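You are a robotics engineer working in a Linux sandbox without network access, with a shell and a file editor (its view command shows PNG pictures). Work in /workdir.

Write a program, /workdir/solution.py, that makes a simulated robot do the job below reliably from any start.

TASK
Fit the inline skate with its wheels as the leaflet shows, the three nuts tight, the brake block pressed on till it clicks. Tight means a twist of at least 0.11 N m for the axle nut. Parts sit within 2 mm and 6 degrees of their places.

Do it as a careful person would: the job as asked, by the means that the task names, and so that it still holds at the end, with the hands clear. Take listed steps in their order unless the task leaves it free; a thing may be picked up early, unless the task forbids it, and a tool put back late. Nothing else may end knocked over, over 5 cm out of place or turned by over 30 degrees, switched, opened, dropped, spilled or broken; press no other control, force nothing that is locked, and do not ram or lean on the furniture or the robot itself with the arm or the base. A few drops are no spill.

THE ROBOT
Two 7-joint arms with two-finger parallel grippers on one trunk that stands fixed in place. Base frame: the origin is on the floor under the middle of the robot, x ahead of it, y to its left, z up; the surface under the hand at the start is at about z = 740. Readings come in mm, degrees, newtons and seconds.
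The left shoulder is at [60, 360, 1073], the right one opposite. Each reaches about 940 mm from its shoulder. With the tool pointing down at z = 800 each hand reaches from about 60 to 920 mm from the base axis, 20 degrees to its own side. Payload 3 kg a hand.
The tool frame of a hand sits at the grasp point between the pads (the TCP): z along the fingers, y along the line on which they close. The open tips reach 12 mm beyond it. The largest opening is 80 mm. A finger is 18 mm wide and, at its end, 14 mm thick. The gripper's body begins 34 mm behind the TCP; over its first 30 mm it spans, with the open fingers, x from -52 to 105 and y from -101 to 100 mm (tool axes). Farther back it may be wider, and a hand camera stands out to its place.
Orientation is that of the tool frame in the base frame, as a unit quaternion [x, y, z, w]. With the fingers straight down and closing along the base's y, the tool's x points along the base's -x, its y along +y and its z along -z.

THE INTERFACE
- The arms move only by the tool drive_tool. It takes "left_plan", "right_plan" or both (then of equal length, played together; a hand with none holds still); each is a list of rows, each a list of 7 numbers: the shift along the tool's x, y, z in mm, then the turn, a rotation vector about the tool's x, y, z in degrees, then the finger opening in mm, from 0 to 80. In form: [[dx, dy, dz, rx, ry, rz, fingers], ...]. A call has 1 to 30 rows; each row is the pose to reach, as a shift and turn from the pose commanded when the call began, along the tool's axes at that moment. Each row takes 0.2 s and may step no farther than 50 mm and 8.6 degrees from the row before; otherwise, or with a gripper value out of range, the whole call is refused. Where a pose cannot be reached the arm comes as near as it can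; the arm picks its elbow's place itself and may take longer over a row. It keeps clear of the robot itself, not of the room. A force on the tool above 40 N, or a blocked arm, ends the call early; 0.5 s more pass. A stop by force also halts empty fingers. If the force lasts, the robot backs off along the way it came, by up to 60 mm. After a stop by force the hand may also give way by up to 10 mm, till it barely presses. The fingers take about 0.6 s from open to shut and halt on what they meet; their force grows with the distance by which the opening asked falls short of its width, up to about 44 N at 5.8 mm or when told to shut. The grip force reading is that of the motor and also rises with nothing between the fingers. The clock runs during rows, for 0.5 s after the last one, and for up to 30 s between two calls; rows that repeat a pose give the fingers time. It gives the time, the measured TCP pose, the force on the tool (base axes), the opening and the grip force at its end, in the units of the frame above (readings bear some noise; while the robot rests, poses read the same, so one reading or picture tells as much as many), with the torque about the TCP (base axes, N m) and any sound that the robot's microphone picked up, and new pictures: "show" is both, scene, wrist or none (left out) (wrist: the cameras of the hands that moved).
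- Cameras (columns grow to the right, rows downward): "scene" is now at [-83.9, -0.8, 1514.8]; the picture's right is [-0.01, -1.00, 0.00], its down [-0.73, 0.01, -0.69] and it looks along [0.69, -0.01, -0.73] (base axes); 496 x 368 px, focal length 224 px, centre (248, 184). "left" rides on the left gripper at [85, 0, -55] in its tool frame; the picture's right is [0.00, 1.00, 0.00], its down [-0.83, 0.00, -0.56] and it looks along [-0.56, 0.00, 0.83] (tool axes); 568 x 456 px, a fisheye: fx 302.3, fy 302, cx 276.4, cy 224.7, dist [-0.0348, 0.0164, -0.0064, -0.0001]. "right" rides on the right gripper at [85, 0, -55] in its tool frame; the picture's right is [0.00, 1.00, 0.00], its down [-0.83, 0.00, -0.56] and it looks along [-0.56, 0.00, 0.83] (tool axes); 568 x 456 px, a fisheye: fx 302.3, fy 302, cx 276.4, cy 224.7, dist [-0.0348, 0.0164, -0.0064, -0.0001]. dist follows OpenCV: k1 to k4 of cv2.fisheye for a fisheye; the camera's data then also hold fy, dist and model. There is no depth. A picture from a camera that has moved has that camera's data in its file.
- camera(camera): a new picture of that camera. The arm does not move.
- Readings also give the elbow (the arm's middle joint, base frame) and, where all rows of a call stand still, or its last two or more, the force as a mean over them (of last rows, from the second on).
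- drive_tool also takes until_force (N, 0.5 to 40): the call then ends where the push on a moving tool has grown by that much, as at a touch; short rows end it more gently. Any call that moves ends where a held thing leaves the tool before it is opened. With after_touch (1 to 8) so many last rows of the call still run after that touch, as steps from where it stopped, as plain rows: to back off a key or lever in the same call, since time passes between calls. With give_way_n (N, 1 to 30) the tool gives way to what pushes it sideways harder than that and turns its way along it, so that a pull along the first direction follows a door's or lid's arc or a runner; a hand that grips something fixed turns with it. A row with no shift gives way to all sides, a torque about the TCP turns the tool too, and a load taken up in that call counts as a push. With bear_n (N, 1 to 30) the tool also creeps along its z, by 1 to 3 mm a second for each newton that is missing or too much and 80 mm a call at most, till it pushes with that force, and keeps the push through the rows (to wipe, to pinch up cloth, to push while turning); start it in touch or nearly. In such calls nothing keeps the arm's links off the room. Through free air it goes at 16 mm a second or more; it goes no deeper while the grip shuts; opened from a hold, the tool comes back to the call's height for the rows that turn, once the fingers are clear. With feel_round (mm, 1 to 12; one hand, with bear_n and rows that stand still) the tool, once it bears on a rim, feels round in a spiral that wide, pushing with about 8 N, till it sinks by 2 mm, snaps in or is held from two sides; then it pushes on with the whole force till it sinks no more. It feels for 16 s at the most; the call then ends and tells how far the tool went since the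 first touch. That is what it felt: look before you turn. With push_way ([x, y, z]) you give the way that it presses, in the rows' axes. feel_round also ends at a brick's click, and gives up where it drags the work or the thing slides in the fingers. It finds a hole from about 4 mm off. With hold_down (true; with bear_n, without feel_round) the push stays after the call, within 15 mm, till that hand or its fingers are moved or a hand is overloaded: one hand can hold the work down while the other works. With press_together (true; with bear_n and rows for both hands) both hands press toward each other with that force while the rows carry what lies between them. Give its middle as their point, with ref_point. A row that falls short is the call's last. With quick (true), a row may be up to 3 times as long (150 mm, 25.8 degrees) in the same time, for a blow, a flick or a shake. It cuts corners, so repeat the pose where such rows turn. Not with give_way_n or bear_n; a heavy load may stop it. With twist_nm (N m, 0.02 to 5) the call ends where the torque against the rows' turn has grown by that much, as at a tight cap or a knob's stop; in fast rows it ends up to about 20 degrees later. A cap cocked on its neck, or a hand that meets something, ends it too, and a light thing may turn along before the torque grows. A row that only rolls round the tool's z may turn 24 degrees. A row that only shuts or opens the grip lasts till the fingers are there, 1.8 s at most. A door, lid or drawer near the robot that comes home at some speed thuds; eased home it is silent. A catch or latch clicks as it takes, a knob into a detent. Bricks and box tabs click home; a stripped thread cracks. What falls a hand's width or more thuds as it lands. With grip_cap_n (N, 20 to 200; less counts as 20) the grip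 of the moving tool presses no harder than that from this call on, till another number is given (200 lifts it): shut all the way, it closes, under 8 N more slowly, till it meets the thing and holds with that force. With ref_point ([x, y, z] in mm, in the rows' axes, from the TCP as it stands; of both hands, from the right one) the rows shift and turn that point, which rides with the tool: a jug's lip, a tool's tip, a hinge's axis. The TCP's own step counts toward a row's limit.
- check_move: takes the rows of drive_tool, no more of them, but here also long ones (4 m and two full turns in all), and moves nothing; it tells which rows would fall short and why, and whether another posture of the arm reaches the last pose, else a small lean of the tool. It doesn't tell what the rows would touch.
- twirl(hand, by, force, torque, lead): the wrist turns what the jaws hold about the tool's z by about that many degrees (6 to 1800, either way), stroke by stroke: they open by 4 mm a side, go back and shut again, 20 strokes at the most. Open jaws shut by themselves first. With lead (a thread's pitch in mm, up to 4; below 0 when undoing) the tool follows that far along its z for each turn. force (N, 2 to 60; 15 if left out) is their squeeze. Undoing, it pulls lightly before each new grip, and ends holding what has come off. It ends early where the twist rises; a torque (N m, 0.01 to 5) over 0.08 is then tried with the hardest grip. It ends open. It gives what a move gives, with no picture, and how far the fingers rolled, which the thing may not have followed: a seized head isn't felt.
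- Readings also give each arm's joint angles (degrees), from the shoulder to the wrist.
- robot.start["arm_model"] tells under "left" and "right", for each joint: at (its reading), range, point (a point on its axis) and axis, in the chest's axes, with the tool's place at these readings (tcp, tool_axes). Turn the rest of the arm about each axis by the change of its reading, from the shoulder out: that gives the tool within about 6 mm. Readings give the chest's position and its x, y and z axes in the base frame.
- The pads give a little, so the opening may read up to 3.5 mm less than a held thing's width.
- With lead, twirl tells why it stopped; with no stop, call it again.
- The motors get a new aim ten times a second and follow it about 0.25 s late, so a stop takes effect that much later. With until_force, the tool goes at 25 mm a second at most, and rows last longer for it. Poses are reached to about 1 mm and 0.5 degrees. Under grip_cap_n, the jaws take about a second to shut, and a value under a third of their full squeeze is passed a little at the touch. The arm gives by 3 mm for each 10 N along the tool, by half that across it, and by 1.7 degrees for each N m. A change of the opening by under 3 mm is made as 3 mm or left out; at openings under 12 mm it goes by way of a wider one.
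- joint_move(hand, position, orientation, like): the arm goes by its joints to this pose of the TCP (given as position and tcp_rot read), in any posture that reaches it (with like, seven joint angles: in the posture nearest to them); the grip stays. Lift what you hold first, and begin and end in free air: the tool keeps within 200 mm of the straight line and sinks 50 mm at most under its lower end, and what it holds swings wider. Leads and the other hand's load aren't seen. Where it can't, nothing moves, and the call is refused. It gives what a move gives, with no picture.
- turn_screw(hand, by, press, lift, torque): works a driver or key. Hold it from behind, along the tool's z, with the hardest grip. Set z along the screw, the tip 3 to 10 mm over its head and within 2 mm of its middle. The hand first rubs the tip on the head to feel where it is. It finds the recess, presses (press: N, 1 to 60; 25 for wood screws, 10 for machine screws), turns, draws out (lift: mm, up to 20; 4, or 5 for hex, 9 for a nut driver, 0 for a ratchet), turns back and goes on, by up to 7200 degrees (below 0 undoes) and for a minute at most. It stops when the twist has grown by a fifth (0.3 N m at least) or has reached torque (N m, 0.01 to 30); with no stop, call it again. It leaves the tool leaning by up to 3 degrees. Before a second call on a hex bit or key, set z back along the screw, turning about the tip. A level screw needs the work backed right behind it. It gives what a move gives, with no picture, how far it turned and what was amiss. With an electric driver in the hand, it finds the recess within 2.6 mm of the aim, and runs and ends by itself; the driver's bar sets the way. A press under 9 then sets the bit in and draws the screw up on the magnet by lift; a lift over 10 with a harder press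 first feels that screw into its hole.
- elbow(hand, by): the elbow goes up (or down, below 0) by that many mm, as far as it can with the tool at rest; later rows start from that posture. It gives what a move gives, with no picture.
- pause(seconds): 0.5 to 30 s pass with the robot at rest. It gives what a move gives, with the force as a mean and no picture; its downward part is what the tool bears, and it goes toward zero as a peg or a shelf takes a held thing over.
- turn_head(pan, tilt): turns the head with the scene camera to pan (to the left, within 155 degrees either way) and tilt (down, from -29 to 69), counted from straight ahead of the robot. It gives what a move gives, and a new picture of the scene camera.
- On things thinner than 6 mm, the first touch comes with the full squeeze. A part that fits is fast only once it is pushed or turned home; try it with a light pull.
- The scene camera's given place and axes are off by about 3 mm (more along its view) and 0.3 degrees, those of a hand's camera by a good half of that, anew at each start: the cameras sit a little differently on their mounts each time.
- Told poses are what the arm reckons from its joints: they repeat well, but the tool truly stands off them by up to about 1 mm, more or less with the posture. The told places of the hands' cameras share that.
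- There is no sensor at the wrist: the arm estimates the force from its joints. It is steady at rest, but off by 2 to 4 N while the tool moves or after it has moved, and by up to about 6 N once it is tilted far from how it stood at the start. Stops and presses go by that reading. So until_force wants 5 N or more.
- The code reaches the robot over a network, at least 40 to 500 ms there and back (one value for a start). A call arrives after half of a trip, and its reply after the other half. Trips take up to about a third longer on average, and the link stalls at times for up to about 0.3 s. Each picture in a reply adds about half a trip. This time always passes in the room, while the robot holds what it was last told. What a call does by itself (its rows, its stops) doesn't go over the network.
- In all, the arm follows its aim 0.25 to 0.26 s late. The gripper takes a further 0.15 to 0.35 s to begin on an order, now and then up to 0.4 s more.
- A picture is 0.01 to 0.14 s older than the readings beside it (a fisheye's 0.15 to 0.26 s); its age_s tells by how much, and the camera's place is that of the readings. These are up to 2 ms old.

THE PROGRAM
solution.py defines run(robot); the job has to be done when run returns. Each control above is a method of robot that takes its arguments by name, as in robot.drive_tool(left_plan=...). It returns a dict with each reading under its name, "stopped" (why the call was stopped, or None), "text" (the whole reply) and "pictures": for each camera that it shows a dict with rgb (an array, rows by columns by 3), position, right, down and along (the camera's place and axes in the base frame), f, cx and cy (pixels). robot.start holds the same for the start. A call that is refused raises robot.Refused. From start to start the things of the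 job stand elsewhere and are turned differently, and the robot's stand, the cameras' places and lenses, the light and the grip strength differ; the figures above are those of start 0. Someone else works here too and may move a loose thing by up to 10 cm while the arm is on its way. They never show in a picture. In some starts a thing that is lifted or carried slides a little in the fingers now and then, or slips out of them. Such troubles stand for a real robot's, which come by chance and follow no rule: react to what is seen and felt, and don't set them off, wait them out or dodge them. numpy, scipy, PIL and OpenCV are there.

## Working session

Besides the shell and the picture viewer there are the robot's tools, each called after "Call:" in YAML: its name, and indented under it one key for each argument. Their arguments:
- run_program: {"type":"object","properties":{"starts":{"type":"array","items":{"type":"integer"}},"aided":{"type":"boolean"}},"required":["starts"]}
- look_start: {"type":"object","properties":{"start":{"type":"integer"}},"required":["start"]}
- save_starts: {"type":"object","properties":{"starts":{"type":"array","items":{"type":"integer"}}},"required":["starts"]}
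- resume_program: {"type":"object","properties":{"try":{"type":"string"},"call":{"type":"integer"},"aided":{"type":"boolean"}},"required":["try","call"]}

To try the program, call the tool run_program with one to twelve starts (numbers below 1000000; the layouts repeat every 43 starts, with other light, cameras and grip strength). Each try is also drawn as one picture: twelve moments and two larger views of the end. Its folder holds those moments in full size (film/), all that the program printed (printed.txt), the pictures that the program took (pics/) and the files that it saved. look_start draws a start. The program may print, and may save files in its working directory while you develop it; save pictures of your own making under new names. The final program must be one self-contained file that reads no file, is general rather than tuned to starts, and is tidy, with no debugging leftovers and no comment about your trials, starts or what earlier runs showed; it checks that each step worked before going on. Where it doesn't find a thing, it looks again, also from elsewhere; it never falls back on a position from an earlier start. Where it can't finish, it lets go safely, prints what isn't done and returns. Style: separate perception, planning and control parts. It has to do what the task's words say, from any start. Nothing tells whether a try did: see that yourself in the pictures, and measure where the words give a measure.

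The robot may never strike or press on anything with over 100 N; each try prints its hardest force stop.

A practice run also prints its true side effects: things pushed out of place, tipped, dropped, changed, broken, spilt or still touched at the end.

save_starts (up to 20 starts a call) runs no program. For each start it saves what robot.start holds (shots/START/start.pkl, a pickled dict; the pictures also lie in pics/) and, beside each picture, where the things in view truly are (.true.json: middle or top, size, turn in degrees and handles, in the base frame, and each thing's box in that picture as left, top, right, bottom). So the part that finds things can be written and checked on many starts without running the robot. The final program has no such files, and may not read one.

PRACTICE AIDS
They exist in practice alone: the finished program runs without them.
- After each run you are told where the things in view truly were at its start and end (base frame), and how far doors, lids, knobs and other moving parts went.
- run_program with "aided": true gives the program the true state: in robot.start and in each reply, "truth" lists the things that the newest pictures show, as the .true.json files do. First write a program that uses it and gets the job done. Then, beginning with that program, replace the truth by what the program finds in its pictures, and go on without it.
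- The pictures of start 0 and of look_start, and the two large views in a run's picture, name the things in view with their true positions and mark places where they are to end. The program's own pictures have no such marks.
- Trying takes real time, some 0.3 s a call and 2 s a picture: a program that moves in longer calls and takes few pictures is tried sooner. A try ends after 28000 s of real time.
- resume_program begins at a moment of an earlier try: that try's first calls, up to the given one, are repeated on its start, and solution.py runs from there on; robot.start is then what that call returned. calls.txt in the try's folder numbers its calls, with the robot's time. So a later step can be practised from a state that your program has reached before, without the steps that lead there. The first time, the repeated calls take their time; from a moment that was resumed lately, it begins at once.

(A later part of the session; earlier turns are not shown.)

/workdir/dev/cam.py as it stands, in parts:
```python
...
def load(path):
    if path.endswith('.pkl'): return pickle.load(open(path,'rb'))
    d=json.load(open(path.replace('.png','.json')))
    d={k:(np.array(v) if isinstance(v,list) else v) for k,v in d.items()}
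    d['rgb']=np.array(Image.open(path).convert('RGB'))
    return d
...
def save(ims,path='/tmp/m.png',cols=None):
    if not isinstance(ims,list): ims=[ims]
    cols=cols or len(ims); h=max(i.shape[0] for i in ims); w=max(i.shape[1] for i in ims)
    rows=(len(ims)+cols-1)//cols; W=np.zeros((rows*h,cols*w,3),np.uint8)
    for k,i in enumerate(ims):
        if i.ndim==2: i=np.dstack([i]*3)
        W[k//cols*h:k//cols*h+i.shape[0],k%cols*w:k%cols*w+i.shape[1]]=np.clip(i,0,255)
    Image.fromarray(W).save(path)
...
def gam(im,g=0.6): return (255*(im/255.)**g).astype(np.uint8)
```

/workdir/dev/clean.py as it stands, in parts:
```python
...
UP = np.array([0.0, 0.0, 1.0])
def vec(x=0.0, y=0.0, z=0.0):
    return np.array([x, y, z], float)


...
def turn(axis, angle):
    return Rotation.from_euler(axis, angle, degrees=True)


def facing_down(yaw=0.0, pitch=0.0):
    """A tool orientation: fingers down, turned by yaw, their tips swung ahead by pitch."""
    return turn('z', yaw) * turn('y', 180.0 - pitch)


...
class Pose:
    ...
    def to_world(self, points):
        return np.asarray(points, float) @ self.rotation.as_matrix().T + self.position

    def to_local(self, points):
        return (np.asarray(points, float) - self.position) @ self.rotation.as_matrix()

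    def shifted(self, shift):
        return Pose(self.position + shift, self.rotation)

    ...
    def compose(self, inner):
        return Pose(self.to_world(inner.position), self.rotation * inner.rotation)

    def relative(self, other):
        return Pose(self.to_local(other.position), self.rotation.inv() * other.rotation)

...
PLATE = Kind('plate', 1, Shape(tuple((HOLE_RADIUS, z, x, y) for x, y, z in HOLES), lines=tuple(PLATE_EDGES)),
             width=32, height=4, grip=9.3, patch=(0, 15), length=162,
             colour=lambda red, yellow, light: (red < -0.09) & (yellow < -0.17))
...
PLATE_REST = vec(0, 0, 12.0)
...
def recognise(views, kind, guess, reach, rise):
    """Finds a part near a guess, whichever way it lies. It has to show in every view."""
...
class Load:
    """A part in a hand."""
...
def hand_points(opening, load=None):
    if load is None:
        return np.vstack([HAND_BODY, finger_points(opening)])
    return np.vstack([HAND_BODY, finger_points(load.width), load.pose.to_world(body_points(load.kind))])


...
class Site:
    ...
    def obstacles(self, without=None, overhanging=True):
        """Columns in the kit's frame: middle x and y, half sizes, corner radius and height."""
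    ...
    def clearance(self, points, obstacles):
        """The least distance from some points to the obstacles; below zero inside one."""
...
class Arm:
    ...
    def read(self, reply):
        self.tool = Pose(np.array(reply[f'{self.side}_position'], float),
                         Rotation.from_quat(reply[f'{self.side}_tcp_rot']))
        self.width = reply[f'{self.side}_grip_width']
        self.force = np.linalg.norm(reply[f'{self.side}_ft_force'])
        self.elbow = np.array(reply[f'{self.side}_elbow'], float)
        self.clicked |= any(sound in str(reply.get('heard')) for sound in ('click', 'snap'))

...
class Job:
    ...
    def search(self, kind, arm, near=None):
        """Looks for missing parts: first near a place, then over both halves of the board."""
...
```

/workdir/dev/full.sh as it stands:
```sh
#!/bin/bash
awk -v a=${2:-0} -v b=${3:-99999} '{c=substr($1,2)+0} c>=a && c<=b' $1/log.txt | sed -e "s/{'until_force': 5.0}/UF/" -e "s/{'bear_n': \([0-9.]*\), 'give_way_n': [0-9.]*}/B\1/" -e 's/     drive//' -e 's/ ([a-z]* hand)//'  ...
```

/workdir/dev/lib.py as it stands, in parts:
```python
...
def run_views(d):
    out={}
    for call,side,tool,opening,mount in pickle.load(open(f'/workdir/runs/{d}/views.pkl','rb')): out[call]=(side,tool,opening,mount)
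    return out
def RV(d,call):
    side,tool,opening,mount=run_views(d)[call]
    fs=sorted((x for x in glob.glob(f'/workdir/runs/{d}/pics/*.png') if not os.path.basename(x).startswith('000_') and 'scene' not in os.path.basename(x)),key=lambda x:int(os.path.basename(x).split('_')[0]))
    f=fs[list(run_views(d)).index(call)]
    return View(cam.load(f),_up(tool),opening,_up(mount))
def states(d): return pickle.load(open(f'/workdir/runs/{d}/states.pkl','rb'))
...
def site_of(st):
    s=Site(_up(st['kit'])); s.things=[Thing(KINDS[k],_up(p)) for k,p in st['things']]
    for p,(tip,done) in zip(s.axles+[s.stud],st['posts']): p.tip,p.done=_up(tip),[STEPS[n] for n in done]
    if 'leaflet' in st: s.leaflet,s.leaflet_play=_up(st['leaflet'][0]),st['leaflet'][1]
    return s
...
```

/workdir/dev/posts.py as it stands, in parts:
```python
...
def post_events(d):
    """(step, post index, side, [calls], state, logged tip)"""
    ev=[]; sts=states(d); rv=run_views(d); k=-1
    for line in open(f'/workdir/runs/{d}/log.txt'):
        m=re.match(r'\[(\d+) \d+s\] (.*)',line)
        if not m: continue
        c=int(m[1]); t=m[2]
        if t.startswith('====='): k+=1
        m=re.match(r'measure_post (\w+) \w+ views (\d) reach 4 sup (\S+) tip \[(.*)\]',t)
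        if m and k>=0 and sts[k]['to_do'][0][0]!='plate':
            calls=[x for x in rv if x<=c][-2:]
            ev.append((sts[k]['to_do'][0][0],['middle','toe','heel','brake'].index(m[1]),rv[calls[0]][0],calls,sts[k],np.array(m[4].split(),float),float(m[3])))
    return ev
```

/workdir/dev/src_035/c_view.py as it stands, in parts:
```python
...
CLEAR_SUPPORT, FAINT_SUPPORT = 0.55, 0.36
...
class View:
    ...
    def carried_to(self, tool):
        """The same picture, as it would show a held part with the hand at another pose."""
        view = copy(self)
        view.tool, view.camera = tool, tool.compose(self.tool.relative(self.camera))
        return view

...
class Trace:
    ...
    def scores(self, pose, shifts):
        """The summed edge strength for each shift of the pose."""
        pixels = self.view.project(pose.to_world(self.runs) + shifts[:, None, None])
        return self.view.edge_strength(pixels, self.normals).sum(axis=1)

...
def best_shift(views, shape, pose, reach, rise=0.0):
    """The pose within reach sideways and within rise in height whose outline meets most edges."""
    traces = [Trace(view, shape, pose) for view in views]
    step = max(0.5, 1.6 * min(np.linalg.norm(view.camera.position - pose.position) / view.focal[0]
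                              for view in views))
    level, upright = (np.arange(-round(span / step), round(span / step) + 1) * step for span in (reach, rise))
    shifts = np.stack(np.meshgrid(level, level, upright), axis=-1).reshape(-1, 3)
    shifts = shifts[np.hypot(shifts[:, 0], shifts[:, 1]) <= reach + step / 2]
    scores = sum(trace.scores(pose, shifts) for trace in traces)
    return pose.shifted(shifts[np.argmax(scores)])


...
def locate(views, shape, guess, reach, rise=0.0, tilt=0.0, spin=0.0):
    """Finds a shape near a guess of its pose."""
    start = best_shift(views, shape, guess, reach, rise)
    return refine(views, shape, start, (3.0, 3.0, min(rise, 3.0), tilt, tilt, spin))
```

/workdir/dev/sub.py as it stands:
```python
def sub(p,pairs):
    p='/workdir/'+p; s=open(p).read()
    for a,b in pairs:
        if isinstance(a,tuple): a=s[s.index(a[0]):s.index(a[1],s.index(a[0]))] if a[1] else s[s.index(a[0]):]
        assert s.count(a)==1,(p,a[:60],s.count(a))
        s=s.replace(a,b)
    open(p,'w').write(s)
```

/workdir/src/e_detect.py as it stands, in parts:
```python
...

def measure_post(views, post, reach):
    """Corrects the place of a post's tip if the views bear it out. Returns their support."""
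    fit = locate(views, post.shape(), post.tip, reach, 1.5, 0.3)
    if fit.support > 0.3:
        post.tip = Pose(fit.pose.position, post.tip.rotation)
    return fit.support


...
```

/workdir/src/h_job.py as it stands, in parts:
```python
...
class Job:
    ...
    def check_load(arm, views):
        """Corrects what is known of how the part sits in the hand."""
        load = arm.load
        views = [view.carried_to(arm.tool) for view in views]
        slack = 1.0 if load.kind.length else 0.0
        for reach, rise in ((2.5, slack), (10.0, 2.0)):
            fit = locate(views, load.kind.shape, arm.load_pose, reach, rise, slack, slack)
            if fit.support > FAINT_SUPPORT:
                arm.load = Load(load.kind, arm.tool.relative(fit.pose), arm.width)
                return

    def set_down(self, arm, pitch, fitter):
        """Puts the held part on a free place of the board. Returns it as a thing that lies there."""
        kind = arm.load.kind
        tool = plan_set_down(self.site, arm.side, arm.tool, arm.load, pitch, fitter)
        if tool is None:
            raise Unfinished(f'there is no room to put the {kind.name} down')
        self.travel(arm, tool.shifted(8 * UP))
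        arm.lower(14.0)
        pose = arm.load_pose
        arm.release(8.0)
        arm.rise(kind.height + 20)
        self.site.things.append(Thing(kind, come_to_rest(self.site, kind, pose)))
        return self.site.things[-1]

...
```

```bash
cd /workdir; cat dev/lib.py | head -80; ls runs/037_start107/pics; dev/full.sh runs/037_start116 225 262
```

```text
import sys,glob,os,pickle,time; sys.path.insert(0,'/workdir/dev')
import cam
from copy import copy
from functools import cached_property
from clean import *
np.set_printoptions(suppress=True,precision=2,linewidth=200)
PP={0:(495,10),1:(495,10),2:(545,-140),3:(595,-40),4:(495,-40),5:(595,10),6:(545,10),7:(645,-40),8:(495,-90),9:(495,10),10:(595,-90),15:(545,-40),11:(495,-90),19:(495,-90),12:(495,-40),16:(495,-40),17:(495,-40),13:(595,10),18:(545,10),14:(495,-140)}
def V(path,mount=None,width=None):
    p=pickle.load(open(path+'.pkl','rb'))
    v=View(p,Pose(np.array(p['tcp']),Rotation.from_quat(p['quat'])),width or p.get('width',80),mount or CAMERA_MOUNT); return v
def draw(view,shape,pose,half=50,s=5,gam=0.7,mask=True):
    c=view.project(pose.position+UP*np.mean([r[1] for r in shape.rings])); o=c-half
    M=np.array([[s,0,-o[0]*s],[0,s,-o[1]*s]],float)
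    im=cv2.warpAffine(cam.gam(view.picture['rgb'],gam),M,(2*half*s,2*half*s),flags=cv2.INTER_CUBIC)
    if mask:
        m=cv2.warpAffine(view.open_sight,M,(2*half*s,2*half*s)); e=cv2.morphologyEx((m>.5).astype(np.uint8),cv2.MORPH_GRADIENT,np.ones((2,2),np.uint8)); im[e>0]=(255,0,255)
    t=Trace(view,shape,pose)
    if len(t.runs):
      off,cl=t.offsets(pose)
      for r,a,b in zip(t.pixels(pose),off,cl):
        for q in r[1:3]: cv2.circle(im,tuple(((q-o)*s).round().astype(int).tolist()),1,(0,255,0) if abs(a)<.8 and b>.3 else (0,80,255),-1)
    return im
M={k:Pose(a,Rotation.from_quat(b)) for k,(a,b) in pickle.load(open('/workdir/dev/mounts.pkl','rb')).items()}
def meanscore(data,sh):
    tot=n=0
    for vs,pose in data:
        for v in vs:
            t=Trace(v,sh,pose)
            if len(t.runs): tot+=t.scores(pose,np.zeros((1,3)))[0]; n+=len(t.runs)
    return tot/max(n,1)
def tune(mk,x,data,freedom,rounds=3,steps=(0.6,0.3,0.15)):
    x=dict(x)
    for st in steps[:rounds]:
        data=[(vs,refine(vs,mk(**x),p,freedom).pose) for vs,p in data]
        for k in x:
            c=[(meanscore(data,mk(**dict(x,**{k:x[k]+st*j}))),j) for j in (-2,-1,0,1,2)]
            x[k]=round(x[k]+st*max(c)[1],2)
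    fits=[refine(vs,mk(**x),p,freedom) for vs,p in data]
    print(x,np.array([f.support for f in fits])); return x,fits
import json
from PIL import Image
def _up(t): return Pose(np.array(t[0]), Rotation.from_quat(t[1]))
def run_views(d):
    out={}
    for call,side,tool,opening,mount in pickle.load(open(f'/workdir/runs/{d}/views.pkl','rb')): out[call]=(side,tool,opening,mount)
    return out
def RV(d,call):
    side,tool,opening,mount=run_views(d)[call]
    fs=sorted((x for x in glob.glob(f'/workdir/runs/{d}/pics/*.png') if not os.path.basename(x).startswith('000_') and 'scene' not in os.path.basename(x)),key=lambda x:int(os.path.basename(x).split('_')[0]))
    f=fs[list(run_views(d)).index(call)]
    return View(cam.load(f),_up(tool),opening,_up(mount))
def states(d): return pickle.load(open(f'/workdir/runs/{d}/states.pkl','rb'))
STEPS = {s.name: s for s in (LOWER_BEARING, SPACER_STEP, WHEEL_STEP, UPPER_BEARING, PLATE_STEP, WASHER_STEP, NUT_STEP, BLOCK_STEP)}
KINDS = {s.kind.name: s.kind for s in STEPS.values()}
def site_of(st):
    s=Site(_up(st['kit'])); s.things=[Thing(KINDS[k],_up(p)) for k,p in st['things']]
    for p,(tip,done) in zip(s.axles+[s.stud],st['posts']): p.tip,p.done=_up(tip),[STEPS[n] for n in done]
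    if 'leaflet' in st: s.leaflet,s.leaflet_play=_up(st['leaflet'][0]),st['leaflet'][1]
    return s
def V0(path):
    p=pickle.load(open(path+'.pkl','rb')); c=Pose(np.array(p['position']),Rotation.from_matrix(cam.axes(p).T))
    return View(p,c.compose(CAMERA_MOUNT.relative(Pose(vec()))),80,CAMERA_MOUNT)
000_left.json
000_left.png
000_right.json
000_right.png
000_scene.json
000_scene.png
003_left.json
003_left.png
012_left.json
012_left.png
015_left.json
015_left.png
017_left.json
017_left.png
020_left.json
020_left.png
023_scene.json
023_scene.png
025_right.json
025_right.png
028_right.json
028_right.png
[225 381s] r 10 UF [610.2   9.5 765.7] h-0.2 t0.3 w 27.3 F [0. 1. 1.] e11  
[226 382s] r 2  [610.2   9.4 765.7] h-0.2 t0.3 w 12.1 F [0. 1. 1.] e11  
[227 384s] r 5  [609.7   9.5 806.3] h-0.2 t0.3 w 12.1 F [-2.  0. -1.] e10  
[228 384s]   locate reach 2.5 [ 15.1 149.5  45.8] tilt 0.0 sup 0.55 n 24 err bearing spacer [-0.5  0.6 -0. ] tilt 0 moved [-0.3  0.   0. ]
[228 384s] check_load views 1 load [0.27 0.04 8.31] tilt 0.0 yaw -0.2 w 12.1 err bearing spacer [-0.5  0.6 -0. ] tilt 0 
[228 384s] pick spacer right ok=True h-0 t0 open 27 exact True rel 0 cost 0.1 
[229 385s] r 3  [635.7   9.7 801.6] h-0.2 t0.0 w 12.1 F [-1.  0. -1.] e11  
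[230 387s] r 8  [ 635.1 -229.2  802.3] h-0.2 t0.0 w 12.1 F [-1.  0. -2.] e8  
[231 389s] r 6  [ 696.5 -229.4  861.6] h-0.2 t0.0 w 12.1 F [-2. -0. -1.] e8  
[232 390s] r 2  [ 696.2 -229.2  849.8] h-0.2 t0.0 w 12.1 F [0. 1. 1.] e8  
[233 391s] r 3  [ 696.3 -229.1  850.3] h-0.1 t0.0 w 12.1 F [-1.  1. -0.] e8  
[234 394s] r 13 UF [ 696.2 -229.6  811.2] h-0.1 t0.0 w 12.1 F [-2.  1.  2.] e9 row 13: TOUCH 
[234 394s] try_on spacer ok=True height -31.2 (seat -31.2) 
[235 396s] r 2  [ 696.2 -229.6  811.2] h-0.1 t0.0 w 18.0 F [-2.  1.  1.] e9  
[235 396s] ===== spacer heel axle real 12 min
[236 397s] r 2  [ 696.2 -229.3  835.3] h-0.1 t0.0 w 18.0 F [-0.  2. -1.] e8  
[237 401s] r 12  [ 429.8 -480.3 1000.4] h-0.2 t0.0 w 80.0 F [-1.  0. -0.] e1  
[238 405s] l 16  [717.3 -32.4 878.9] h0.0 t0.3 w 80.0 F [-0. -1. -1.] e9  
[240 406s] l 4  [ 713.4 -106.   879.3] h0.0 t0.2 w 80.0 F [ 1.  1. -0.] e9  
[241 406s] measure_post heel axle views 2 reach 4 sup 0.77 tip [103.2  70.4  81. ] 
[242 409s] l 6  [705.9 -10.6 821.1] h-0.3 t25.2 w 26.7 F [ 2.  0. -1.] e0  
[244 410s] l 2  [705.8 -11.5 854.7] h-0.3 t25.2 w 26.7 F [ 3.  0. -1.] e1  
[245 412s] l 6  [658.8 -55.7 805.2] h-0.3 t25.2 w 26.7 F [ 1.  0. -1.] e1  
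[246 412s] recognise spacer views 2 [68.7 84.9  4.6] tilt 0.0 sup 0.59 n 72 err bearing spacer [-0.2 -0.2 -0.3] tilt 0 
[247 415s] l 2  [659.1 -55.9 808.1] h-0.3 t25.2 w 26.7 F [ 2.  1. -2.] e1  
[248 416s] l 4  [658.8 -56.2 793.4] h-0.3 t32.0 w 26.7 F [-1.  0. -4.] e8 row 4: the force on the tool passed its limit at 74 N (the readings are from after the stop); th
[248 416s] PRINT Trying again, as the left arm was stopped: stopped in row 4: the force on the tool passed its limit at 74 N (the readings are from after the stop); 
[249 417s] l 3  [659.3 -56.5 865.3] h-0.2 t32.0 w 26.7 F [ 1.  0. -2.] e5  
[250 420s] l 4  [706.1 -10.3 821. ] h-0.2 t32.0 w 26.7 F [ 1.  0. -2.] e5  
[252 421s] l 2  [706.  -10.1 853.3] h-0.3 t32.0 w 26.7 F [ 1.  1. -1.] e4  
[253 422s] l 6  [659.2 -54.7 806.3] h-0.2 t32.0 w 26.7 F [0. 0. 0.] e8  
[254 422s] recognise spacer views 2 [68.2 84.9  5.4] tilt 0.0 sup 0.60 n 77 err bearing spacer [-0.7 -0.2  0.6] tilt 0 (1.1s cpu)
[255 426s] l 2  [659.1 -54.4 808.5] h-0.2 t32.0 w 26.7 F [-0.  0. -1.] e8  
[256 427s] l 4  [658.9 -55.1 784.4] h-0.2 t32.0 w 26.7 F [1. 1. 0.] e9  
[257 428s] l 2  [658.9 -55.1 784.7] h-0.2 t32.0 w 26.7 F [1. 1. 0.] e9  
[258 429s] l 3  [657.8 -56.1 785. ] h-0.0 t32.0 w 26.7 F [ 2. -0. -2.] e9  
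[259 430s] l 3  [658.7 -55.  784.4] h-0.3 t32.0 w 26.7 F [ 2.  1. -0.] e9  
[260 431s] l 3  [658.1 -55.4 784.7] h-0.4 t31.9 w 26.7 F [ 2.  1. -0.] e9  
[261 434s] l 10 UF [658.  -55.2 767.6] h-0.3 t32.0 w 26.7 F [ 2.  1. -0.] e10  
[262 435s] l 2  [658.  -55.2 767.5] h-0.4 t31.9 w 11.2 F [ 2.  1. -1.] e10  
```

```bash
cd /workdir; dev/full.sh runs/037_start116 196 226 | cut -c1-200; cat > /tmp/t107.py <<'E'
exec(open('/workdir/dev/lib.py').read())
d='037_start107'; rv=run_views(d); print(list(rv))
vs=[RV(d,c) for c in list(rv)[-2:]]
kit=Pose(np.array([644.79,-89.31,752.19]),turn('z',-0.03))
t=time.time(); f=recognise(vs,PLATE,kit.compose(Pose(PLATE_REST)),8.0,8.0); print(f.support,f.pose.position,f.pose.tilt,time.time()-t)
import resource; print(resource.getrusage(resource.RUSAGE_SELF).ru_maxrss/1e3,'MB')
E
timeout 300 python3 /tmp/t107.py
```

```text
[197 334s] r 5  [658.8 -45.6 902.6] h-0.3 t15.1 w 79.7 F [-1.  0.  1.] e11  
[198 334s] recognise spacer views 3 [68.3 84.4  4.6] tilt 0.0 sup 0.75 n 66 err bearing spacer [-0.6 -0.7 -0.2] tilt 0 
[198 334s] detect spacer wanted 1: [([68.3, 84.4, 5.0], 0)] 
[199 340s] r 14  [ 428.3 -479.2 1002.7] h-0.0 t0.0 w 79.7 F [ 0.  0. -1.] e1  
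[200 343s] l 13  [759.5 183.4 825.1] h-0.2 t0.3 w 27.3 F [-0. -0. -0.] e6  
[202 344s] l 4  [715.2 139.1 806.2] h-0.2 t0.1 w 27.3 F [ 0.  2. -1.] e6  
[203 344s] recognise spacer views 2 [119.8 280.7  13.9] tilt 0.0 sup 0.74 n 60 err bearing spacer [-0.4  0.4  1. ] tilt 0 
[204 347s] l 3  [714.6 139.7 789.7] h-0.2 t0.2 w 27.3 F [2. 1. 0.] e5  
[205 348s] l 2  [714.7 139.6 790. ] h-0.2 t0.2 w 27.3 F [2. 1. 0.] e5  
[206 349s] l 3  [714.9 140.4 791. ] h-0.2 t0.4 w 27.3 F [ 1.  1. -0.] e5  
[207 351s] l 10 UF [714.9 140.2 775. ] h-0.2 t0.4 w 27.3 F [ 1.  1. -0.] e6  
[208 353s] l 2  [714.9 140.3 775.1] h-0.2 t0.4 w 12.1 F [1. 1. 0.] e6  
[209 354s] l 5  [714.6 140.4 814.5] h-0.2 t0.4 w 12.1 F [-1.  0. -1.] e5  
[210 354s]   locate reach 2.5 [119.8 280.7  52.8] tilt 0.0 sup 0.63 n 24 err bearing spacer [-0.3 -0.6  0. ] tilt 0 moved [ 0.2 -0.  -0. ]
[210 354s] check_load views 1 load [-0.09 -0.02  9.48] tilt 0.0 yaw -0.2 w 12.1 err bearing spacer [-0.3 -0.6  0. ] tilt 0 
[210 354s] pick spacer left ok=True h-0 t0 open 27 exact False rel 0 cost 25.2 
[210 354s] plan_set_down [ 14.9 150.   14.5] h-0 t0 
[211 356s] l 5  [636.4  58.5 802.3] h-0.2 t0.3 w 12.1 F [ 1. -0. -2.] e5  
[212 358s] l 4  [636.6   9.2 802. ] h-0.2 t0.1 w 12.1 F [ 0.  2. -2.] e6  
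[213 359s] l 3  [609.3   9.6 774.2] h-0.2 t0.1 w 12.1 F [ 1. -1. -2.] e7  
[214 361s] l 8 UF [609.7   9.4 766.8] h-0.2 t0.1 w 12.1 F [-1. -1. -1.] e7 row 6: TOUCH 
[215 362s] l 2  [609.7   9.4 766.8] h-0.2 t0.1 w 21.1 F [-1. -1. -1.] e7  
[216 363s] l 2  [608.9   9.6 797.1] h-0.2 t0.1 w 21.1 F [ 1.  2. -2.] e7  
[217 368s] l 15  [ 430.   479.3 1000.6] h0.0 t0.2 w 80.0 F [ 0.  1. -1.] e3  
[218 372s] r 14  [653.8 -35.9 816.3] h-0.1 t0.4 w 27.3 F [-2.  0. -0.] e11  
[220 373s] r 4  [609.1   9.3 798.2] h-0.1 t0.4 w 27.3 F [-1.  1. -0.] e11  
[221 373s] recognise spacer views 2 [ 15.8 149.2   5.4] tilt 0.0 sup 0.60 n 60 err bearing spacer [ 0.1 -0.7  0.6] tilt 0 
[222 376s] r 3  [609.8   9.3 781.7] h-0.1 t0.4 w 27.3 F [-2.  0.  0.] e11  
[223 377s] r 2  [609.8   9.2 781.8] h-0.1 t0.4 w 27.3 F [-1.  0.  0.] e11  
[224 378s] r 3  [610.5   9.4 782.7] h-0.2 t0.3 w 27.3 F [-0.  1. -0.] e11  
[225 381s] r 10 UF [610.2   9.5 765.7] h-0.2 t0.3 w 27.3 F [0. 1. 1.] e11  
[226 382s] r 2  [610.2   9.4 765.7] h-0.2 t0.3 w 12.1 F [0. 1. 1.] e11  
[3, 10, 12, 14, 16, 20, 22]
0.7523242572707073 [642.97 -91.92 763.97] 0.0 7.695935249328613
540.264 MB
```

```bash
cd /workdir; grep -H 'passed its limit' runs/0[23]*/log.txt | grep -v PRINT | sed -e 's/(the readings.*//' -e 's/     drive//' -e 's/ (.* hand): the force on the tool passed its limit//' | cut -c1-190 | tail -30; ls runs/037_start116; grep -n -E '^24[5-9] ' runs/037_start116/calls.txt; cat runs/037_start116/printed.txt | cut -c1-200
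```

```text
runs/023_start50/log.txt:[317 625s] l 3  [706.9  42.5 787.6] h-0.2 t1.8 w 27.2 F [-2.  1.  5.] row 2 at 47 N 
runs/023_start50/log.txt:[325 637s] l 5  [702.7  43.5 789.4] h-0.3 t0.8 w 27.2 F [-2.  1.  1.] row 5 at 40 N 
runs/023_start50/log.txt:[333 650s] l 5  [704.3  42.1 789.1] h-0.3 t0.4 w 27.2 F [ 2.  1. -0.] row 5 at 50 N 
runs/023_start50/log.txt:[341 662s] l 5  [704.6  42.5 788.9] h-0.2 t0.2 w 27.2 F [-1.  2.  3.] row 5 at 40 N 
runs/023_start50/log.txt:[354 682s] l 3  [706.9  42.3 786.9] h-0.0 t2.2 w 27.2 F [-6.  4.  8.] row 2 at 50 N 
runs/023_start50/log.txt:[367 701s] l 3  [707.5  42.3 787.8] h-0.1 t1.7 w 27.2 F [-1.  1.  4.] row 2 at 44 N 
runs/023_start50/log.txt:[381 723s] l 5 {'until_force': 5.0} [707.4  42.2 787.5] h-0.1 t2.3 w 27.2 F [1. 1. 1.] row 2 at 46 N 
runs/024_start47/log.txt:[29 63s] r 16 {'until_force': 5.0} [ 514.7 -179.4  764.3] h0.2 t0.1 w 20.2 F [ 0. -1. -0.] row 12 at 40 N 
runs/025_start101/log.txt:[64 101s] l 30 {'until_force': 30.0} [646.7 -50.3 832.9] h0.1 t0.2 w 11.9 F [0. 0. 2.] row 9 at 40 N 
runs/027_start143/log.txt:[24 49s] r 11  [ 601.5 -184.7  844.4] h-0.5 t2.3 w 79.9 F [-0.  1.  2.] e1 row 11 at 47 N 
runs/027_start182/log.txt:[336 554s] l 25 {'until_force': 30.0} [ 697.2 -100.3  831.7] h-0.2 t0.2 w 11.9 F [0. 0. 0.] e14 row 13 at 40 N 
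runs/030_start130/log.txt:[310 503s] r 22 {'until_force': 30.0} [597.3  80.8 825.8] h-0.3 t0.4 w 23.9 F [1. 0. 1.] e11 row 18 at 40 N 
runs/030_start130/log.txt:[656 1159s] r 6 {'until_force': 5.0} [ 835.  -333.1  754.7] h-0.2 t24.8 w 35.9 F [ 2. -2. -1.] e2 row 6 at 40 N 
runs/030_start190/log.txt:[283 505s] r 26 {'until_force': 30.0} [646.4 -80.3 826.5] h0.6 t0.4 w 24.5 F [-1.  1.  5.] e7 row 14 at 62 N 
runs/036_start70/log.txt:[130 273s] r 10 {'bear_n': 9.0, 'push_way': [-2.801963331976531e-11, -2.876913555167235e-07, 0.9999999999999587]} [ 439.  -169.5  752.4] h-0.0 t0.2 w 9.2 F [1. 3. 2.
runs/036_start70/log.txt:[216 445s] r 10 {'bear_n': 9.0, 'push_way': [1.2246467991473532e-16, -1.504632769052528e-36, 1.0]} [ 433.8 -164.   752.4] h-0.0 t0.1 w 0.0 F [3. 2. 3.] e7 row 4 at 4
runs/037_start116/log.txt:[248 416s] l 4  [658.8 -56.2 793.4] h-0.3 t32.0 w 26.7 F [-1.  0. -4.] e8 row 4 at 74 N 
calls.txt
film
film.png
log.txt
pics
printed.txt
solution.py
states.pkl
views.pkl
245:245 412.2 s drive_tool
246:246 412.3 s camera
247:247 414.8 s drive_tool
248:248 416.2 s drive_tool
249:249 417.4 s drive_tool
Trying again, as the left arm was stopped: stopped in row 4 (left hand): the force on the tool passed its limit at 74 N (the readings are from after the stop); 
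Trying again, as the test let the plate fall
The skate is fitted.
calls 1203 robot time 2173.7 real min 86.8
```

```bash
cd /workdir; cat > /tmp/t116.py <<'E'
exec(open('/workdir/dev/lib.py').read())
d='037_start116'; sts=states(d); st=[s for s in sts if s['call']<=248][-1]; site=site_of(st)
print([(t.kind.name,site.kit.to_local(t.pose.position).round().tolist()) for t in site.things])
for z in (808,800,793,784):
    for p in (25,32):
        tool=Pose(vec(658.8,-56,z),facing_down(0,p)); pts=tool.to_world(hand_points(26.7)); ob=site.obstacles()
        cl=[site.clearance(q[None],ob) for q in pts]; i=int(np.argmin(cl)); print(z,p,round(cl[i],1),hand_points(26.7)[i],site.kit.to_local(pts[i]))
ims=[cam.gam(RV(d,c).picture['rgb'],0.7) for c in (244,246,252,254) if c in run_views(d)]
print([c for c in run_views(d) if 240<c<260])
cam.save(ims,cols=2)
E
python3 /tmp/t116.py
```

```text
[('bearing', [60.0, 215.0, 12.0]), ('bearing', [60.0, 280.0, 12.0]), ('bearing', [60.0, 345.0, 12.0]), ('washer', [180.0, 215.0, 13.0]), ('washer', [180.0, 280.0, 13.0]), ('washer', [180.0, 345.0, 13.0]), ('plate', [1.0, 0.0, 12.0]), ('wheel', [95.0, -202.0, 12.0]), ('wheel', [87.0, -289.0, 12.0]), ('wheel', [121.0, -386.0, 12.0]), ('nut', [17.0, -270.0, 8.0]), ('nut', [159.0, -278.0, 8.0]), ('nut', [292.0, -282.0, 8.0]), ('brake block', [218.0, -337.0, 13.0]), ('spacer', [68.0, 84.0, 5.0])]
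808 25 10.5 [ -8.   -25.35  12.  ] [77.12 58.79 48.31]
808 32 10.9 [  0.   -25.35  12.  ] [71.15 58.77 45.63]
800 25 3.0 [ -8.   -25.35  12.  ] [77.12 58.79 40.31]
800 32 4.0 [ -8.   -25.35  12.  ] [77.94 58.8  41.87]
793 25 1.9 [ -8.   -25.35  12.  ] [77.12 58.79 33.31]
793 32 1.1 [ -8.   -25.35  12.  ] [77.94 58.8  34.87]
784 25 1.9 [ -8.   -25.35  12.  ] [77.12 58.79 24.31]
784 32 1.1 [ -8.   -25.35  12.  ] [77.94 58.8  25.87]
[241, 243, 246, 251, 254]
```

```bash
cd /workdir; dev/full.sh runs/037_start229 476 512 | cut -c1-190
```

```text
[476 1088s] l 15  [ 428.7  478.9 1001.9] h0.1 t0.5 w 79.7 F [ 1. -2.  0.] e5  
[477 1093s] r 15  [485.3  43.5 811.1] h89.8 t0.2 w 46.1 F [ 0. -0. -1.] e9  
[479 1095s] r 4  [524.7  -2.1 803.9] h89.8 t0.2 w 46.1 F [ 1.  0. -0.] e9  
[480 1095s] recognise plate views 2 [ 36.8 138.5   2.3] tilt 0.0 sup 0.75 n 99 err frame plate [-0.4  0.8  0.4] tilt 0 (2.3s cpu)
[481 1100s] r 3  [530.9  24.6 776.2] h89.9 t0.2 w 46.1 F [ 0.  0. -0.] e10  
[482 1101s] r 2  [531.   24.5 776.3] h89.8 t0.2 w 46.1 F [ 0.  0. -0.] e10  
[483 1102s] r 3  [531.8  24.  776.3] h90.0 t0.2 w 46.1 F [ 0.  1. -1.] e10  
[484 1105s] r 9 UF [532.5  23.5 764.7] h90.0 t0.2 w 46.1 F [ 1. -0.  2.] e10 row 8: TOUCH 
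[485 1107s] r 2  [532.4  23.5 764.7] h89.6 t0.1 w 31.2 F [2. 1. 1.] e10  
[486 1109s] r 5  [531.6  23.2 804.2] h89.6 t0.1 w 31.2 F [ 1.  0. -0.] e9  
[487 1109s]   locate reach 2.5 [ 36.9 138.1  42. ] tilt 0.2 sup 0.86 n 62 err frame plate [-0.3  0.4  0.1] tilt 0 moved [ 0.9 -0.1  0.3]
[487 1109s] check_load views 1 load [24.79 -0.27 10.16] tilt 0.2 yaw 0.3 w 31.2 err frame plate [-0.3  0.4  0.1] tilt 0 
[487 1109s] pick plate right ok=True h90 t0 open 46 exact True rel 0 cost 6.7 
[488 1111s] r 3  [536.3  23.4 801.9] h89.6 t0.1 w 31.2 F [-0. -0.  1.] e9  
[489 1114s] r 7  [ 527.  -155.3  822.1] h89.6 t0.1 w 31.2 F [ 1. -0.  0.] e6  
[490 1116s] r 5  [ 550.4 -155.2  879.2] h89.6 t0.1 w 31.2 F [-1. -0. -2.] e5  
[492 1118s] r 4  [ 550.6 -100.   878.8] h89.6 t0.3 w 31.2 F [ 0. -0.  0.] e6  
[494 1120s] r 4  [550.  -44.9 878.7] h89.6 t0.3 w 31.2 F [ 0. -1. -1.] e7  
[495 1120s] measure_post middle axle views 2 reach 4 sup 0.64 tip [101.9  -9.6  81.5] 
[495 1120s] measure_post toe axle views 2 reach 4 sup 0.73 tip [101.3 -89.6  81.7] 
[495 1120s] measure_post heel axle views 2 reach 4 sup 0.60 tip [101.7  70.4  81.7] 
[495 1120s]   locate reach 2.5 [ 55.1  70.  116.3] tilt 0.5 sup 0.56 n 186 err frame plate [0.  0.3 3.4] tilt 5 moved [-0.  -0.1 -0.1]
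[495 1120s] check_load views 3 load [24.85 -0.23 10.22] tilt 0.5 yaw 0.2 w 31.2 err frame plate [0.  0.3 3.4] tilt 5 
[496 1123s] r 4  [ 596.  -122.   849.3] h89.4 t0.4 w 31.2 F [-2.  8.  0.] e7  
[497 1125s] r 3  [ 596.8 -121.6  849.2] h89.5 t0.5 w 31.2 F [-2. 10.  0.] e8  
[498 1126s] r 3  [ 596.9 -122.9  849.1] h89.6 t0.3 w 31.2 F [-2. 13. -0.] e8  
[499 1128s] r 3  [ 597.5 -124.5  849.3] h89.5 t0.2 w 31.2 F [-1. 11. -1.] e7  
[500 1129s] r 3  [ 596.3 -124.8  848.7] h89.5 t0.5 w 31.2 F [-1. 10. -1.] e8  
[501 1131s] r 10 UF [ 597.1 -124.6  847.2] h89.2 t0.5 w 31.2 F [1. 0. 0.] e7 row 3: TOUCH 
[502 1132s] r 2  [ 596.8 -124.6  849.3] h89.4 t0.5 w 31.2 F [ 0.  0. -0.] e7  
[502 1132s] try_on plate ok=False height 5.2 (seat -16.5) 
[503 1134s] r 5  [ 552.  -154.2  878.4] h89.4 t0.4 w 31.2 F [ 2.  1. -0.] e5  
[505 1136s] r 4  [552.3 -99.8 878.7] h89.4 t0.5 w 31.2 F [ 0. -0. -1.] e6  
[507 1138s] r 4  [551.8 -44.4 878.4] h89.4 t0.5 w 31.2 F [ 1. -0. -0.] e8  
[508 1138s] measure_post middle axle views 2 reach 4 sup 0.16 tip [101.9  -9.6  81.5] 
[508 1138s] PRINT Stopped, as the middle axle is not to be seen.
[508 1138s] plan_set_down [  -3.6 -157.4   12.4] h30 t0 (1.1s cpu)
[509 1143s] r 10  [523.2 -44.6 829.9] h30.5 t0.1 w 31.2 F [ 2. -0. -1.] e4  
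[510 1146s] r 9  [ 521.5 -298.   835. ] h30.0 t0.2 w 31.2 F [ 1.  1. -0.] e0  
[511 1148s] r 5  [ 491.5 -298.   772.8] h30.1 t0.1 w 31.2 F [0. 0. 0.] e1  
[512 1150s] r 8 UF [ 492.4 -297.7  766.2] h30.0 t0.2 w 31.2 F [-2.  0.  5.] e1 row 5: TOUCH 
```

```bash
cd /workdir; cat > /tmp/t229.py <<'E'
exec(open('/workdir/dev/lib.py').read())
d='037_start229'; cs=[c for c in run_views(d) if 485<c<510]; print(cs)
ims=[cv2.resize(cam.gam(RV(d,c).picture['rgb'],0.7),None,fx=0.8,fy=0.8) for c in cs[:6]]
cam.save(ims,cols=3)
E
python3 /tmp/t229.py
```

```text
[487, 491, 493, 495, 504, 506, 508]
```

View /tmp/m.png

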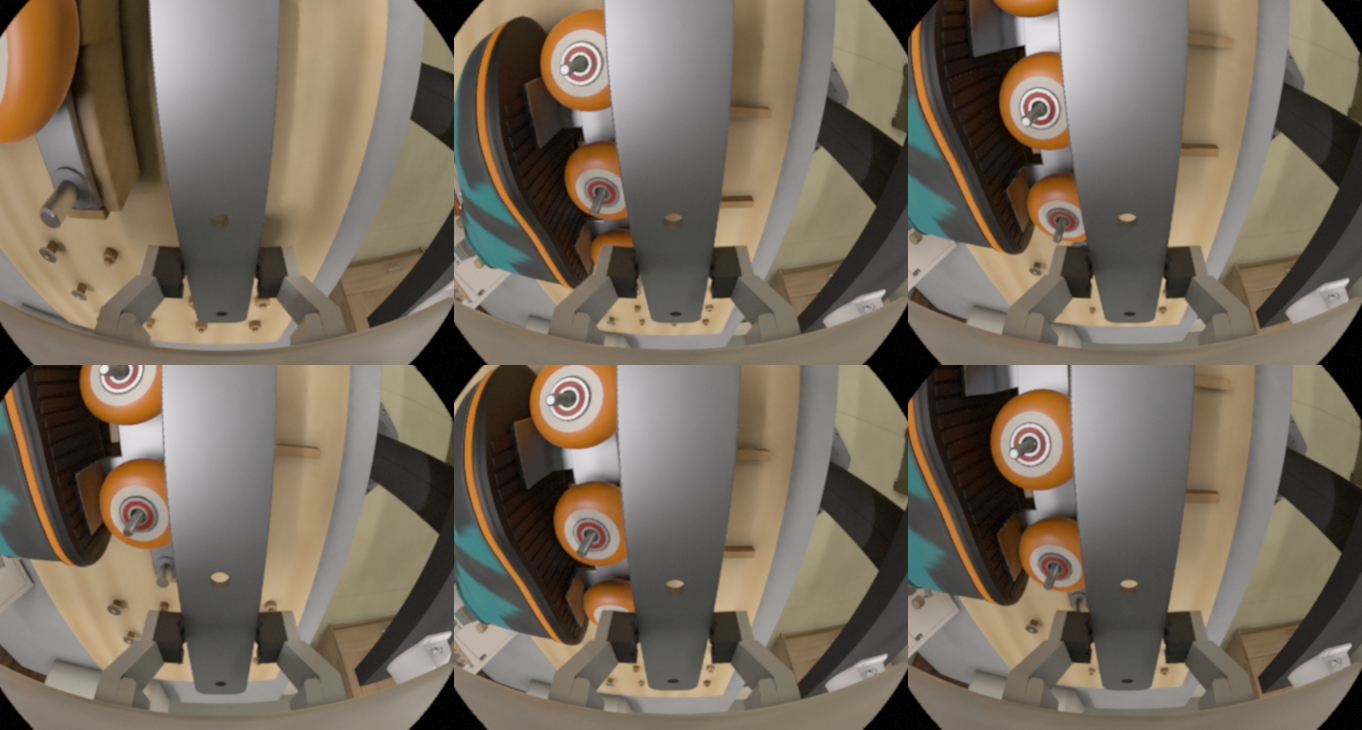

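```bash
cd /workdir; grep -h 'slipped out' runs/0[23]*/log.txt | grep PRINT | sed -e 's/.*as the //' -e 's/ slipped.*//' | sort | uniq -c; python3 - <<'E'
import re,glob,numpy as np
big=[]
for f in glob.glob('/workdir/runs/03[3-7]*/log.txt'):
    L=open(f).read().splitlines()
    for l in L:
        m=re.search(r'drive ([lr]) (\d+)  \[(.*?)\] h(\S+) t(\S+) w (\S+) F \[(.*?)\]',l)
        if m and m.group(2)=='3':
            F=np.linalg.norm([float(x) for x in m.group(7).replace('-',' -').split()])
            big.append((F,f.split('/')[-2],l[:110]))
big.sort(reverse=True); print(len(big)); 
for b in big[:22]: print('%.1f'%b[0],*b[1:])
E
```

```text
      8 bearing
     10 nut
      2 plate
      4 spacer
      9 washer
      5 wheel
3364
13.2 037_start229 [498 1126s]     drive r 3  [ 596.9 -122.9  849.1] h89.6 t0.3 w 31.2 F [-2. 13. -0.] e8  
12.0 035_start21 [633 1093s]     drive r 3  [748.  -99.8 837.1] h-0.3 t0.1 w 11.7 F [12.  0. -0.] e3  
11.1 037_start229 [499 1128s]     drive r 3  [ 597.5 -124.5  849.3] h89.5 t0.2 w 31.2 F [-1. 11. -1.] e7  
10.4 035_start21 [630 1089s]     drive r 3  [ 748.1 -101.1  837.9] h-0.2 t0.3 w 11.7 F [10.  3.  0.] e3  
10.2 037_start229 [497 1125s]     drive r 3  [ 596.8 -121.6  849.2] h89.5 t0.5 w 31.2 F [-2. 10.  0.] e8  
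10.1 037_start229 [500 1129s]     drive r 3  [ 596.3 -124.8  848.7] h89.5 t0.5 w 31.2 F [-1. 10. -1.] e8  
9.9 036_start70 [595 968s]     drive l 3  [599.3   2.9 848.9] h-0.0 t0.1 w 20.4 F [-5. -7. -5.] e8  
9.8 036_start70 [1007 1514s]     drive l 3  [595.3   3.1 850.8] h-0.2 t0.4 w 20.4 F [4. 4. 8.] e6  
9.3 035_start21 [631 1090s]     drive r 3  [ 748.2 -100.7  837.7] h-0.7 t0.2 w 11.7 F [9. 2. 1.] e3  
9.0 036_start70 [722 1129s]     drive l 3  [604.    1.  852.1] h0.0 t0.2 w 20.4 F [ 6.  6. -3.] e6  
9.0 035_start21 [632 1092s]     drive r 3  [ 747.9 -100.5  837.4] h-0.3 t0.1 w 11.7 F [9. 0. 0.] e3  
8.8 036_start70 [594 967s]     drive l 3  [599.1   2.8 848.6] h0.1 t0.3 w 20.4 F [-4. -5. -6.] e8  
8.8 036_start70 [512 860s]     drive l 3  [598.    2.6 851. ] h-0.2 t0.4 w 20.4 F [8. 2. 3.] e10  
8.4 036_start70 [723 1130s]     drive l 3  [603.6   1.  852.1] h-0.1 t0.4 w 20.4 F [ 6.  5. -3.] e6  
8.3 036_start70 [893 1368s]     drive l 3  [595.4   2.3 851.2] h0.1 t0.3 w 20.4 F [2. 1. 8.] e8  
8.3 036_start70 [1006 1513s]     drive l 3  [595.5   3.4 850.9] h0.1 t0.3 w 20.4 F [2. 4. 7.] e7  
8.2 036_start70 [707 1111s]     drive l 3  [603.4   2.5 852.9] h0.1 t0.1 w 20.4 F [ 8.  0. -2.] e6  
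8.2 036_start70 [513 861s]     drive l 3  [596.9   2.4 850.6] h-0.2 t0.5 w 20.4 F [ 8. -0.  2.] e10  
8.1 036_start70 [629 1009s]     drive l 3  [602.    1.9 850.5] h0.0 t0.2 w 20.4 F [-7. -1.  4.] e8  
8.1 036_start70 [666 1060s]     drive l 3  [605.1   1.9 854. ] h-0.0 t0.5 w 20.0 F [-0.  1.  8.] e6  
7.8 036_start70 [721 1128s]     drive l 3  [604.1   1.  852. ] h-0.2 t0.0 w 20.4 F [ 6.  4. -3.] e6  
7.7 036_start70 [571 939s]     drive l 3  [598.5   2.5 849.6] h0.1 t0.0 w 20.4 F [-1. -7. -3.] e8  
```

```bash
cd /workdir; python3 - <<'E'
import re,glob,numpy as np,collections
big=[]
for f in glob.glob('/workdir/runs/03[0-7]*/log.txt'):
    if 'start70' in f: continue
    L=open(f).read().splitlines()
    for l in L:
        m=re.search(r'drive ([lr]) (\d+)  \[(.*?)\] h(\S+) t(\S+) w (\S+) F \[(.*?)\]',l)
        if m:
            F=np.linalg.norm([float(x) for x in m.group(7).replace('-',' -').split()])
            if not (m.group(2) in('2',) or int(m.group(2))>=22): big.append((F,f.split('/')[-2],l[:110].replace('    drive','')))
big.sort(reverse=True); print(len(big),sum(b[0]>6 for b in big),sum(b[0]>7.5 for b in big)); 
for b in [b for b in big if 'start21' not in b[1] and '229' not in b[1]][:14]: print('%.1f'%b[0],*b[1:])
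E
```

```text
13073 12 11
7.9 035_start27 [520 788s]  r 15  [601.   -1.  840.9] h-0.1 t0.6 w 11.4 F [6. 5. 1.] e5  
6.2 035_start27 [522 790s]  r 3  [598.4  -1.4 838.3] h0.2 t0.2 w 11.7 F [ 5. -2.  3.] e5  
5.8 035_start26 [583 962s]  r 4  [616.6 -12.5 877.7] h0.0 t0.2 w 79.6 F [0. 3. 5.] e10  
5.8 030_start130 [664 1176s]  r 14  [ 700.7 -404.6  826.5] h-51.4 t32.1 w 35.2 F [ 3. -3. -4.] e25  
5.7 035_start29 [770 1459s]  r 3  [ 745.9 -130.3  855.2] h-0.0 t0.2 w 21.1 F [ 1.  4. -4.] e3  
5.5 030_start183 [32 51s]  r 9  [508.3 -68.  825.2] h54.8 t0.2 w 79.9 F [-1. -5.  2.] e8  
5.4 035_start29 [712 1286s]  r 4  [ 680.  -208.6  803.6] h0.3 t0.1 w 35.5 F [ 2.  4. -3.] e7  
5.4 035_start29 [263 480s]  r 3  [659.8 109.7 782.1] h0.5 t0.4 w 27.1 F [ 2.  3. -4.] e12  
5.4 030_start130 [653 1154s]  r 3  [ 834.4 -333.4  777.7] h0.0 t25.0 w 36.1 F [ 3. -2. -4.] e2  
5.2 037_start221 [688 1297s]  l 17  [646.6 -80.1 845.9] h-170.0 t0.4 w 20.3 F [ 5. -1.  1.] e32  
5.1 035_start27 [396 602s]  r 3  [596.7  79.4 832.3] h0.1 t0.3 w 24.7 F [-4. -3.  1.] e15  
5.1 035_start24 [255 505s]  r 3  [ 595.8 -180.6  831.1] h-0.3 t0.3 w 24.3 F [ 1.  3. -4.] e6  
5.1 030_start184 [660 1107s]  r 4  [ 731.  -429.5  803.4] h0.3 t0.2 w 36.0 F [-3. -4.  1.] e4  
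5.1 030_start130 [673 1190s]  r 5  [ 704.9 -344.   806.5] h-49.7 t24.9 w 20.7 F [ 3. -1. -4.] e0  
```

```bash
cd /workdir; cp -r src dev/src_037; cat > /tmp/e1.py <<'E'
exec(open('/workdir/dev/sub.py').read())
sub('src/c_view.py',[
("""    scores = sum(trace.scores(pose, shifts) for trace in traces)
    return pose.shifted(shifts[np.argmax(scores)])
""","""    scores = [sum(trace.scores(pose, batch) for trace in traces) for batch in np.array_split(shifts, 1 + len(shifts) // 200)]
    return pose.shifted(shifts[np.argmax(np.concatenate(scores))])
""")])
sub('src/e_detect.py',[
("""def measure_post(views, post, reach):""",'''def locate_load(views, kind, tool, held):
    """Finds a held part near a pose in the tool's frame. It may have slid, and a long one may have tipped."""
    if kind.length:
        pads = held.position[2] * UP
        guesses = [Pose(pads, turn('y', angle)).compose(held.shifted(-pads)) for angle in range(-12, 13, 3)]
        return max((locate(views, kind.shape, tool.compose(guess), 5.0, 1.0, 1.0, 1.0) for guess in guesses),
                   key=lambda fit: fit.support)
    fit = locate(views, kind.shape, tool.compose(held), 2.5)
    return fit if fit.support > FAINT_SUPPORT else locate(views, kind.shape, tool.compose(held), 10.0, 2.0)


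def measure_post(views, post, reach):''')])
sub('src/h_job.py',[
(("        load = arm.load\n        views = [view.carried_to(arm.tool)","    def set_down("),
'''        load = arm.load
        fit = locate_load([view.carried_to(arm.tool) for view in views], load.kind, arm.tool, load.pose)
        if fit.support > FAINT_SUPPORT:
            arm.load = Load(load.kind, arm.tool.relative(fit.pose), arm.width)

''')])
E
python3 /tmp/e1.py; cat dev/sub.py; dev/build.sh; sed -n '/def check_load/,/def set_down/p' src/h_job.py
cat > /tmp/t3.py <<'E'
exec(open('/workdir/dev/lib.py').read())
import re
for d in ['037_start229','037_start108','037_start106','037_start116','037_start215','037_start220','037_start221','035_start20','035_start23','035_start25','035_start28','035_start30']:
    L=open(f'/workdir/runs/{d}/log.txt').read()
    L=L[L.index('===== plate'):]
    ms=list(re.finditer(r'\[(\d+) \d+s\] check_load views (\d) load \[(.*?)\] tilt (\S+) yaw (\S+) w \S+(.*)',L))
    i=[k for k,m in enumerate(ms) if m.group(2)=='3'][0]; m=ms[i]; prev=ms[i-1]
    cs=[c for c in run_views(d) if c<=int(m.group(1))][-3:]; vs=[RV(d,c) for c in cs]; tool=vs[-1].tool
    v0=RV(d,int(prev.group(1))); P=np.array([float(x) for x in prev.group(3).replace('-',' -').split()])
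    held=Pose(P,v0.tool.rotation.inv()*turn('z',float(prev.group(5))))
    t=time.time(); f=locate_load([v.carried_to(tool) for v in vs],PLATE,tool,held)
    print(d[-6:],'old',m.group(3),m.group(4),m.group(6)[16:],'| new',tool.relative(f.pose).position,'%.1f sup %.2f %.1fs'%(f.pose.tilt,f.support,time.time()-t))
E
python3 /tmp/t3.py; python3 /tmp/t107.py
```

```text
def sub(p,pairs):
    p='/workdir/'+p; s=open(p).read()
    for a,b in pairs:
        if isinstance(a,tuple): a=s[s.index(a[0]):s.index(a[1],s.index(a[0]))] if a[1] else s[s.index(a[0]):]
        assert s.count(a)==1,(p,a[:60],s.count(a))
        s=s.replace(a,b)
    open(p,'w').write(s)
1795 /workdir/solution.py
    def check_load(arm, views):
        """Corrects what is known of how the part sits in the hand."""
        load = arm.load
        fit = locate_load([view.carried_to(arm.tool) for view in views], load.kind, arm.tool, load.pose)
        if fit.support > FAINT_SUPPORT:
            arm.load = Load(load.kind, arm.tool.relative(fit.pose), arm.width)

    def set_down(self, arm, pitch, fitter):
art229 old 24.85 -0.23 10.22 0.5  [0.  0.3 3.4] tilt 5  | new [24.98 -0.25 10.07] 0.5 sup 0.55 2.1s
art108 old 25.39  0.07 10.35 0.2  [-0.3  0.1  0.6] tilt 0  | new [25.41  0.07 10.33] 0.2 sup 0.80 2.1s
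art106 old -0.01  0.2  10.12 0.2  [-0.3  0.2  0.6] tilt 0  | new [ 0.01  0.22 10.18] 0.1 sup 0.74 1.7s
art116 old 25.46 -0.25  9.42 0.2  [-0.4 -0.4  0.9] tilt 0  | new [25.46 -0.26  9.41] 0.1 sup 0.79 2.2s
art215 old -24.73  -0.07  10.14 0.4  [ 0.2 -0.8  1. ] tilt 0  | new [-24.73  -0.07  10.14] 0.4 sup 0.75 1.1s
art220 old 25.08  0.12 10.14 0.2  [ 0.2 -0.3  0.3] tilt 0  | new [24.21  0.11 10.24] 0.0 sup 0.78 2.1s
art221 old 25.69 -0.    9.81 0.4  [-0.2  1.1  0.2] tilt 0  | new [26.34 -0.13  9.12] 0.1 sup 0.80 2.2s
tart20 old 24.27  0.12 10.19 0.3  | new [25.16  0.13  9.29] 0.1 sup 0.81 2.2s
tart23 old 24.37  0.21 10.1  0.6  | new [25.76  0.12  8.69] 0.3 sup 0.79 2.2s
tart25 old 23.8   0.31 10.72 0.3  | new [25.56  0.26  9.62] 0.2 sup 0.82 2.2s
tart28 old 23.85  0.01 10.5  0.1  | new [24.75  0.    9.72] 0.2 sup 0.81 2.1s
tart30 old 24.45  0.16 10.05 0.4  | new [25.45  0.08  8.97] 0.3 sup 0.78 2.2s
[3, 10, 12, 14, 16, 20, 22]
0.7523242572707073 [642.97 -91.92 763.97] 0.0 7.474628448486328
143.132 MB
```

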